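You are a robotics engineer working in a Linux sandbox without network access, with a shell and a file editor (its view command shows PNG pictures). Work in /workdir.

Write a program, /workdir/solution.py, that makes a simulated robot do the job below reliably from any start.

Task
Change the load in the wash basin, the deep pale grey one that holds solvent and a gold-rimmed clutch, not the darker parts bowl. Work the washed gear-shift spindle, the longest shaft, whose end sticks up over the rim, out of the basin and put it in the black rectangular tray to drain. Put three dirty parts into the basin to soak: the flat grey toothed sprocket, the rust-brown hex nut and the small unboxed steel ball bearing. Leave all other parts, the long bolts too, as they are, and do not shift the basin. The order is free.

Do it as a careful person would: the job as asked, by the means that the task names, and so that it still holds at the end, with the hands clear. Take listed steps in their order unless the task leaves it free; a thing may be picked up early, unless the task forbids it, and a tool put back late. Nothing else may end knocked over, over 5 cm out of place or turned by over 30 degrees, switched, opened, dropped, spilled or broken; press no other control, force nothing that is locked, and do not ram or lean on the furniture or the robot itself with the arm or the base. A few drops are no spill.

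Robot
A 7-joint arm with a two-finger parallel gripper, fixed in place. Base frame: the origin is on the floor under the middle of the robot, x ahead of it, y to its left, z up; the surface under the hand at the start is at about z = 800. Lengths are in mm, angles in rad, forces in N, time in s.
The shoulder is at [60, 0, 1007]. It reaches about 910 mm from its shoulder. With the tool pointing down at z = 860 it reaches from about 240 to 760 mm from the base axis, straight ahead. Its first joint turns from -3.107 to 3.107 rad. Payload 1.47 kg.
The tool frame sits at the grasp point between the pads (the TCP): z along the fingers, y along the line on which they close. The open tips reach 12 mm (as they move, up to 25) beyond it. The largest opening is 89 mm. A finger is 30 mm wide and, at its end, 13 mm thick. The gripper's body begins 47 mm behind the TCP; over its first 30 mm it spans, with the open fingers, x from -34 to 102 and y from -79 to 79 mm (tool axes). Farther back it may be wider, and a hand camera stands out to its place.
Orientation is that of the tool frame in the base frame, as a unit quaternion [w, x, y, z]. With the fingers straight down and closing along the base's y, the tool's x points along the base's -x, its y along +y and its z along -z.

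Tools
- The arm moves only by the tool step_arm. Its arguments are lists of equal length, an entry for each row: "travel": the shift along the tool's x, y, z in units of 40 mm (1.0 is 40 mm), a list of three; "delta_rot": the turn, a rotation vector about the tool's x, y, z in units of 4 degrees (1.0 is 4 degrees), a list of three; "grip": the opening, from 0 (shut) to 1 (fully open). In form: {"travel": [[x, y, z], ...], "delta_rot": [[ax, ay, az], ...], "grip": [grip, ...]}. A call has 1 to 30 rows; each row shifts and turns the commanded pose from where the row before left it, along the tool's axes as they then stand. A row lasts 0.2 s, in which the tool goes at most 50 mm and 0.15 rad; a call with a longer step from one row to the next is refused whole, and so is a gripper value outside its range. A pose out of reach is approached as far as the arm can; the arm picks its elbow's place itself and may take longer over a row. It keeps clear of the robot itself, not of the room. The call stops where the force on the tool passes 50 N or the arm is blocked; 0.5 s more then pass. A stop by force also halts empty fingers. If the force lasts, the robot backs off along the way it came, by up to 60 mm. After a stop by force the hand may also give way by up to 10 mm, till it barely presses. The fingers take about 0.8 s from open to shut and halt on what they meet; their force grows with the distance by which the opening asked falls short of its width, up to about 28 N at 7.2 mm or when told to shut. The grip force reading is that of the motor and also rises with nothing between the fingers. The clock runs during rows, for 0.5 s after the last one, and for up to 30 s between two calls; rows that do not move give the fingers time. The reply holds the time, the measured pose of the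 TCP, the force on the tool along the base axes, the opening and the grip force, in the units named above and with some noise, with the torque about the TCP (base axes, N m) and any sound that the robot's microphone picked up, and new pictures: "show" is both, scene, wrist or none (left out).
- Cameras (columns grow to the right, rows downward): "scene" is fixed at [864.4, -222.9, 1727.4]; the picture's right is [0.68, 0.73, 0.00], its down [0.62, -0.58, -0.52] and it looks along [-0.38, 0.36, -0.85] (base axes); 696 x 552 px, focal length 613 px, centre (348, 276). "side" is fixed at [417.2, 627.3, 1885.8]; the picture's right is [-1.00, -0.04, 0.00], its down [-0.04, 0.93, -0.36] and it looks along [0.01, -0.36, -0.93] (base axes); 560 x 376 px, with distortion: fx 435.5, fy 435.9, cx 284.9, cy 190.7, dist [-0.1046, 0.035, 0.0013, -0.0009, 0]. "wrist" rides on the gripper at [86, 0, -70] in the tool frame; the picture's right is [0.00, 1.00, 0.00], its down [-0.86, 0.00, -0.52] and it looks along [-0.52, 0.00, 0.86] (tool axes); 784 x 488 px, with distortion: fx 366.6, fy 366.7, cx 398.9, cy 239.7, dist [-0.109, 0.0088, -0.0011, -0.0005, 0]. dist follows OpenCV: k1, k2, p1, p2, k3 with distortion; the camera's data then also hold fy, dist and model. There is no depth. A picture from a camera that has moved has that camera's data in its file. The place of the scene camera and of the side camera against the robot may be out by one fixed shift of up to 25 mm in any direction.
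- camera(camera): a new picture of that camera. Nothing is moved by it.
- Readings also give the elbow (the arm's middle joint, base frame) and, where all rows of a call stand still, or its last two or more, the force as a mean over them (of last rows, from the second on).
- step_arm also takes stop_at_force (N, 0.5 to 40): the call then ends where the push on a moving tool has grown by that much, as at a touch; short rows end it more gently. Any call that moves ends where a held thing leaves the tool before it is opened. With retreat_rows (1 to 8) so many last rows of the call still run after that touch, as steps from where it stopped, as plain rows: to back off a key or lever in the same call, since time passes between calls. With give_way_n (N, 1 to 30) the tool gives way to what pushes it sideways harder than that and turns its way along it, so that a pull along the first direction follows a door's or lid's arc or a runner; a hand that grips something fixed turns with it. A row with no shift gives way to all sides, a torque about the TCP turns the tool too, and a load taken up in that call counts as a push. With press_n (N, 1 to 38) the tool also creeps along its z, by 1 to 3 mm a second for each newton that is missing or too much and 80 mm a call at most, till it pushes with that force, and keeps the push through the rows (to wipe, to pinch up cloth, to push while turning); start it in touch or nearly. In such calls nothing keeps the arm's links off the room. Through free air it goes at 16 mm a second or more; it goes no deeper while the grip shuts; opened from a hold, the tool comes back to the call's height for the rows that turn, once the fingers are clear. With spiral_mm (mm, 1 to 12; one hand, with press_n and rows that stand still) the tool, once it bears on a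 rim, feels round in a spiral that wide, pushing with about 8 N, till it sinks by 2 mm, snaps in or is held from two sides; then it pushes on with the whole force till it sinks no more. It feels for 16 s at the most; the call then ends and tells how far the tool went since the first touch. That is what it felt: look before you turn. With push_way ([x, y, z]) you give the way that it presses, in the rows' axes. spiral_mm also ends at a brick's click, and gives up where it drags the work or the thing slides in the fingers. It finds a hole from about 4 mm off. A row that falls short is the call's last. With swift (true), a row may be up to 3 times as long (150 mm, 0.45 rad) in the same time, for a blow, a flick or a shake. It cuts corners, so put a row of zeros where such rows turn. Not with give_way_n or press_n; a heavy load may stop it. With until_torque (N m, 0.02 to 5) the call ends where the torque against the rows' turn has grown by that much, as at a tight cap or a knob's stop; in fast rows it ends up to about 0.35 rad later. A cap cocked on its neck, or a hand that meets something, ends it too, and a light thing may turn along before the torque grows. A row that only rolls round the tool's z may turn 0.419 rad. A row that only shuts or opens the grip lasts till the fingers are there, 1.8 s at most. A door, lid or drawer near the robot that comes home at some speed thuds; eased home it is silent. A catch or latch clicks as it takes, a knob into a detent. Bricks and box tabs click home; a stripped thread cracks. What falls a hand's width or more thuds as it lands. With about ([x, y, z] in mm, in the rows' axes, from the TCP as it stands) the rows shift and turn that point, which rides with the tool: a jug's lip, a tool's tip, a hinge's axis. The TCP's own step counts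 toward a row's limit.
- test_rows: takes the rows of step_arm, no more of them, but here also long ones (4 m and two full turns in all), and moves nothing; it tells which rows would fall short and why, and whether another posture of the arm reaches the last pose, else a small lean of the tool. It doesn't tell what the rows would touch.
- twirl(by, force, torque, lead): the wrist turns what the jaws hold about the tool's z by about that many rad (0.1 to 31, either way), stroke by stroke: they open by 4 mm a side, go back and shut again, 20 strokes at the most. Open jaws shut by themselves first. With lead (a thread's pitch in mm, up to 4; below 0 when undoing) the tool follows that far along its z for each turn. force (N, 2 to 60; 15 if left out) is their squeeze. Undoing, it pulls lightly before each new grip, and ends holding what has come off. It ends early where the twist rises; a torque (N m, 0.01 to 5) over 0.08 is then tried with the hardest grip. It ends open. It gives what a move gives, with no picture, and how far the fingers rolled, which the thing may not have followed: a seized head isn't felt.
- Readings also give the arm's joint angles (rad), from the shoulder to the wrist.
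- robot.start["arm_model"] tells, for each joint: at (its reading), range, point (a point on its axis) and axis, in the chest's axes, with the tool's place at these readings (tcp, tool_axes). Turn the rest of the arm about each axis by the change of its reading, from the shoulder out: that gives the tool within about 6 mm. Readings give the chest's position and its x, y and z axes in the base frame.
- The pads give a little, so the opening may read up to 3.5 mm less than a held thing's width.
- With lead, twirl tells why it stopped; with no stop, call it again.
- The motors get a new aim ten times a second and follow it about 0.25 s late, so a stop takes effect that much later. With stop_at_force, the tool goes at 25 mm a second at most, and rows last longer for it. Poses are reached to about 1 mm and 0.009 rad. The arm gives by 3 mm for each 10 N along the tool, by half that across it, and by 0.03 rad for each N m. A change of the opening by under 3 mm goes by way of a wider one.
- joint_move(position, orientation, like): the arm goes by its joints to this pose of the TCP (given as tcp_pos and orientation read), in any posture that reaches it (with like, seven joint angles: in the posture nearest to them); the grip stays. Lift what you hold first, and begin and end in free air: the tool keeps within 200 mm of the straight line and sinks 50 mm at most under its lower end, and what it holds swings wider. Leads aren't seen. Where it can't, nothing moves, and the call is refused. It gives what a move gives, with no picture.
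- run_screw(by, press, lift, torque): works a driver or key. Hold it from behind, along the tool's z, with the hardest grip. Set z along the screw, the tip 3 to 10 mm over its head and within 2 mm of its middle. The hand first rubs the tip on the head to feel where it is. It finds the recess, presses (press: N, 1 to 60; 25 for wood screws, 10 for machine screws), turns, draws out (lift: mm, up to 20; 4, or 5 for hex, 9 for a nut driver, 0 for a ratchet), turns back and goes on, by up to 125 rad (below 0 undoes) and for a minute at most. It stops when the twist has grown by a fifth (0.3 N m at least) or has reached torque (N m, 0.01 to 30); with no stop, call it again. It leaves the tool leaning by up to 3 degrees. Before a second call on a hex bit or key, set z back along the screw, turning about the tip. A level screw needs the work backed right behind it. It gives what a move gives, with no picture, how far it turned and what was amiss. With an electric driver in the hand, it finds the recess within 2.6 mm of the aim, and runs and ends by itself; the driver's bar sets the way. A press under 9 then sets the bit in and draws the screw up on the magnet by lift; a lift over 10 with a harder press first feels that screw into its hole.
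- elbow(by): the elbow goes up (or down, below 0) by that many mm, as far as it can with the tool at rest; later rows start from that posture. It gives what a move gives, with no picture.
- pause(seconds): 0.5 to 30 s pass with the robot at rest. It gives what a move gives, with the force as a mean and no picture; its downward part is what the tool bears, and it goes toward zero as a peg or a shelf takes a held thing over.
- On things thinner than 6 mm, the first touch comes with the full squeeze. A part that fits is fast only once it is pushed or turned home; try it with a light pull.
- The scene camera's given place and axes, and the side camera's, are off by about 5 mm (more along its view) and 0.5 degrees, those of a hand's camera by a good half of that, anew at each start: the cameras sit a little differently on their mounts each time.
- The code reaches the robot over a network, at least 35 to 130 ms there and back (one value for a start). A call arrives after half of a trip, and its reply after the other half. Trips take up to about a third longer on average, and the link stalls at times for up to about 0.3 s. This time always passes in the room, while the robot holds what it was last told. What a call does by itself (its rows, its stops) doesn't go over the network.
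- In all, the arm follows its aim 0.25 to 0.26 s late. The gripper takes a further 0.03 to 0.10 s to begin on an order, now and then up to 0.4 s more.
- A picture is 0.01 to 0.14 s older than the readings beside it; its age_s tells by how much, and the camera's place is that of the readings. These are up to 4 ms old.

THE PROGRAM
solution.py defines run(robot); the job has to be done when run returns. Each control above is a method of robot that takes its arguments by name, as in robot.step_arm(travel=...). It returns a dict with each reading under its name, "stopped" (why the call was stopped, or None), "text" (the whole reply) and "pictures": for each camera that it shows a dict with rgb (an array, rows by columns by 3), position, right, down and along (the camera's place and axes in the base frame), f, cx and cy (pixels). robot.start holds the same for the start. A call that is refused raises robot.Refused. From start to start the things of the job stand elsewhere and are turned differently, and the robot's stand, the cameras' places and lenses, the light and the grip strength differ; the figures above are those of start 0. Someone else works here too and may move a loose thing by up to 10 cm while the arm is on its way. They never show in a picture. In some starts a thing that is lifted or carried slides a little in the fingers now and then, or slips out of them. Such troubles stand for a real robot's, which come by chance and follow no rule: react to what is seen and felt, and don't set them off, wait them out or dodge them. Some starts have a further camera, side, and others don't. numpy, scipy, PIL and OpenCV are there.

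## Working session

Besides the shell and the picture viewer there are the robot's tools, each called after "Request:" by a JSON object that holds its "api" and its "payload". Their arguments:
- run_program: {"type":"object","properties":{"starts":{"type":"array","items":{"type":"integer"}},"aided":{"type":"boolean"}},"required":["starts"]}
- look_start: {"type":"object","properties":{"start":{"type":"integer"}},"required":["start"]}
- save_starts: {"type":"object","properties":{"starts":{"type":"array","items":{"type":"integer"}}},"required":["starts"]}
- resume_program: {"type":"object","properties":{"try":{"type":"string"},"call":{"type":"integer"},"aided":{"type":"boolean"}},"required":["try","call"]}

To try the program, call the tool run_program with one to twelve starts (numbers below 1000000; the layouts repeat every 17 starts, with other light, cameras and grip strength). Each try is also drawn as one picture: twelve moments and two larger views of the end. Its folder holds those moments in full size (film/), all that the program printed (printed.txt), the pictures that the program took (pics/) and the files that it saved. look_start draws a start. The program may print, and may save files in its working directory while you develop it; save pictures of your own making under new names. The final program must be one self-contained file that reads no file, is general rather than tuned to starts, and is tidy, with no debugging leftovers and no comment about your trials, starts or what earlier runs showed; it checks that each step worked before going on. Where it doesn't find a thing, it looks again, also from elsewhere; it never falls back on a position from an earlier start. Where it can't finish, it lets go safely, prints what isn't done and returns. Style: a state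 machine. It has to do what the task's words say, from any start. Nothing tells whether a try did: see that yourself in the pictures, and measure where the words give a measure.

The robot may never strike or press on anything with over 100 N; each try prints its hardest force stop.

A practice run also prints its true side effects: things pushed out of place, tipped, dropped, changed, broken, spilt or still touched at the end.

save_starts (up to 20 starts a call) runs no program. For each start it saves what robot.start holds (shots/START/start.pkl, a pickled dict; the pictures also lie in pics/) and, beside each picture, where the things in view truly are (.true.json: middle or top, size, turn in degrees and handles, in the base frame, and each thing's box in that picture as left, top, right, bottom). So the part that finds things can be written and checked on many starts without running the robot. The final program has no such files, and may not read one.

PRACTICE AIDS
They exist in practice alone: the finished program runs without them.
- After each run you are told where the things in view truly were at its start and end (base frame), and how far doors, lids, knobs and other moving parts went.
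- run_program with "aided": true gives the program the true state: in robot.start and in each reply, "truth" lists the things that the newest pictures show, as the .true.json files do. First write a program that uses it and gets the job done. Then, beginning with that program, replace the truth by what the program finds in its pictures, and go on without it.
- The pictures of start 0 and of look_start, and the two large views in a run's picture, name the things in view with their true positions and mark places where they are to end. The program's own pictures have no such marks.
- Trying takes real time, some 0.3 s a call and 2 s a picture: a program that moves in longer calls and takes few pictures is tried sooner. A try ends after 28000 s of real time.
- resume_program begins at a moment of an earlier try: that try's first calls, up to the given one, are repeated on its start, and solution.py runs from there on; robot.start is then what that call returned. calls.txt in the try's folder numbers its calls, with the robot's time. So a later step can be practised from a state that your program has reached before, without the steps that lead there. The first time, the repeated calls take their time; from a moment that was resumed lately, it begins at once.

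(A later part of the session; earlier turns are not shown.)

View /workdir/dev/a.png

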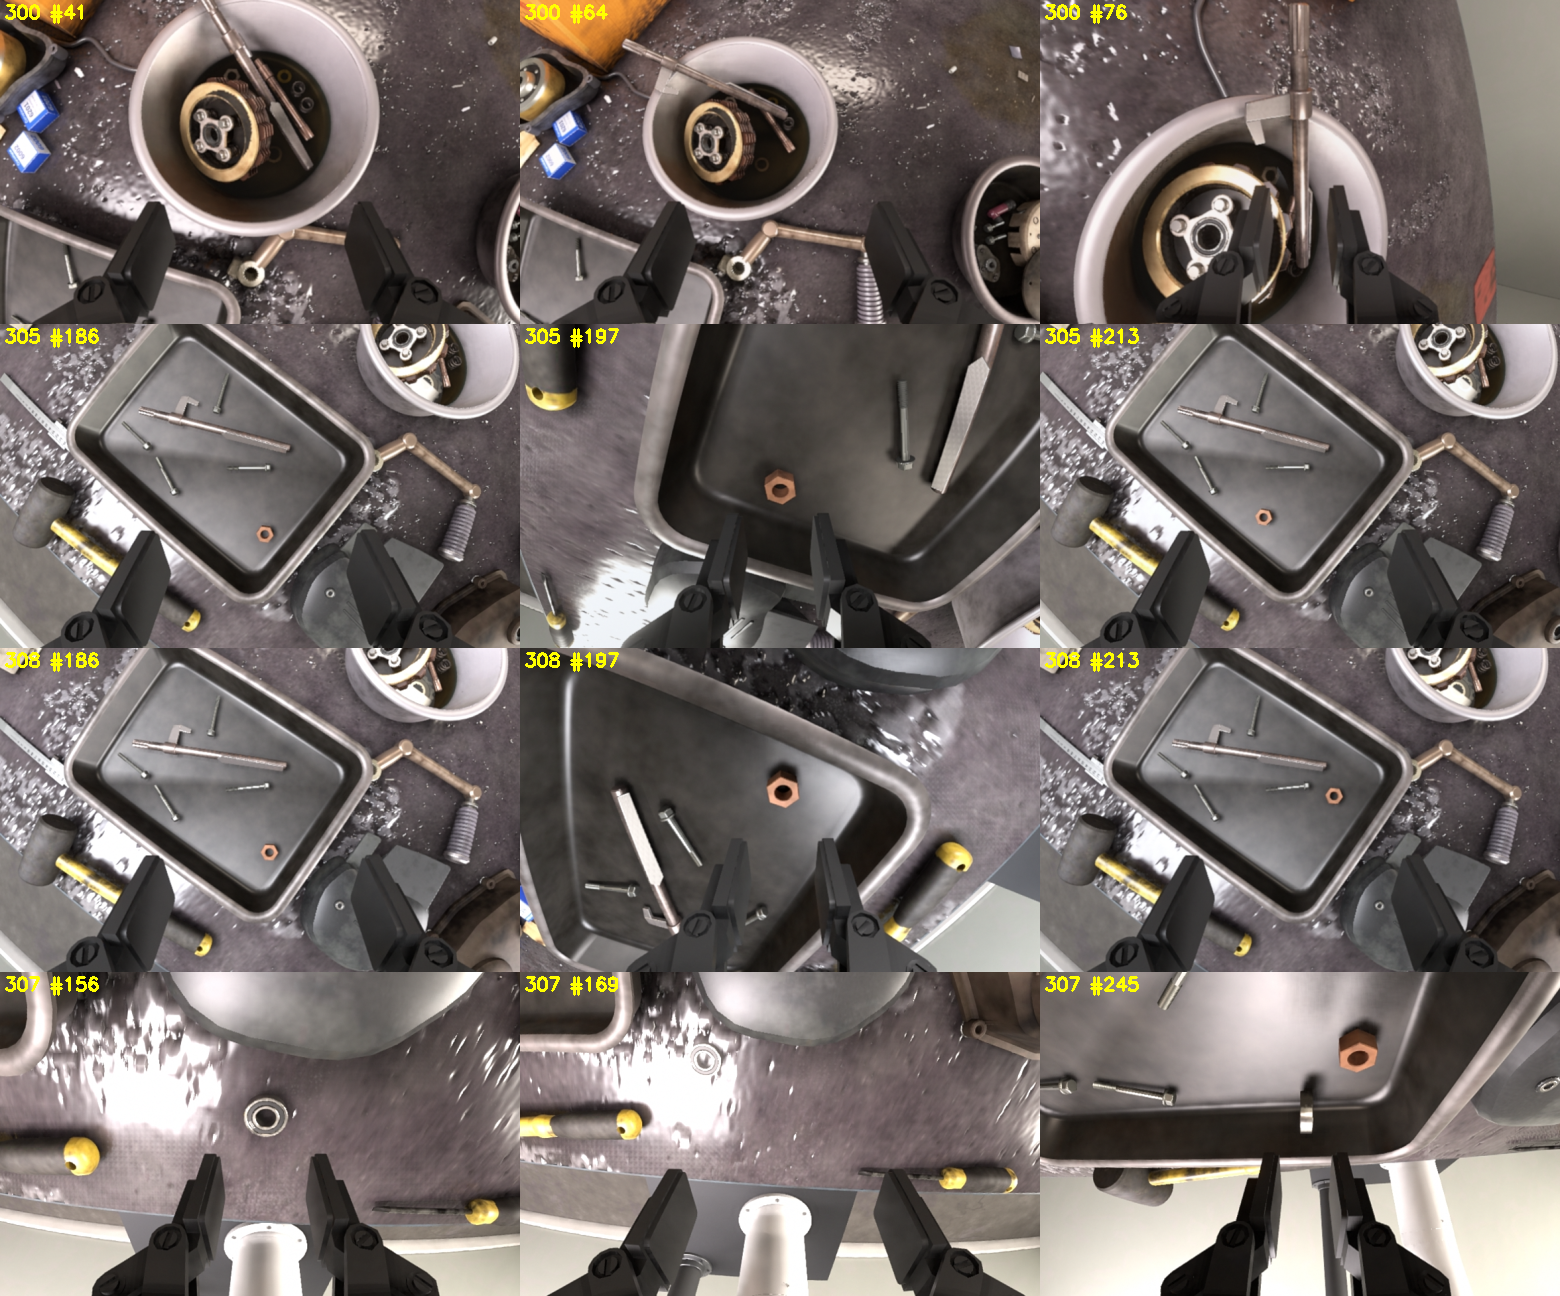

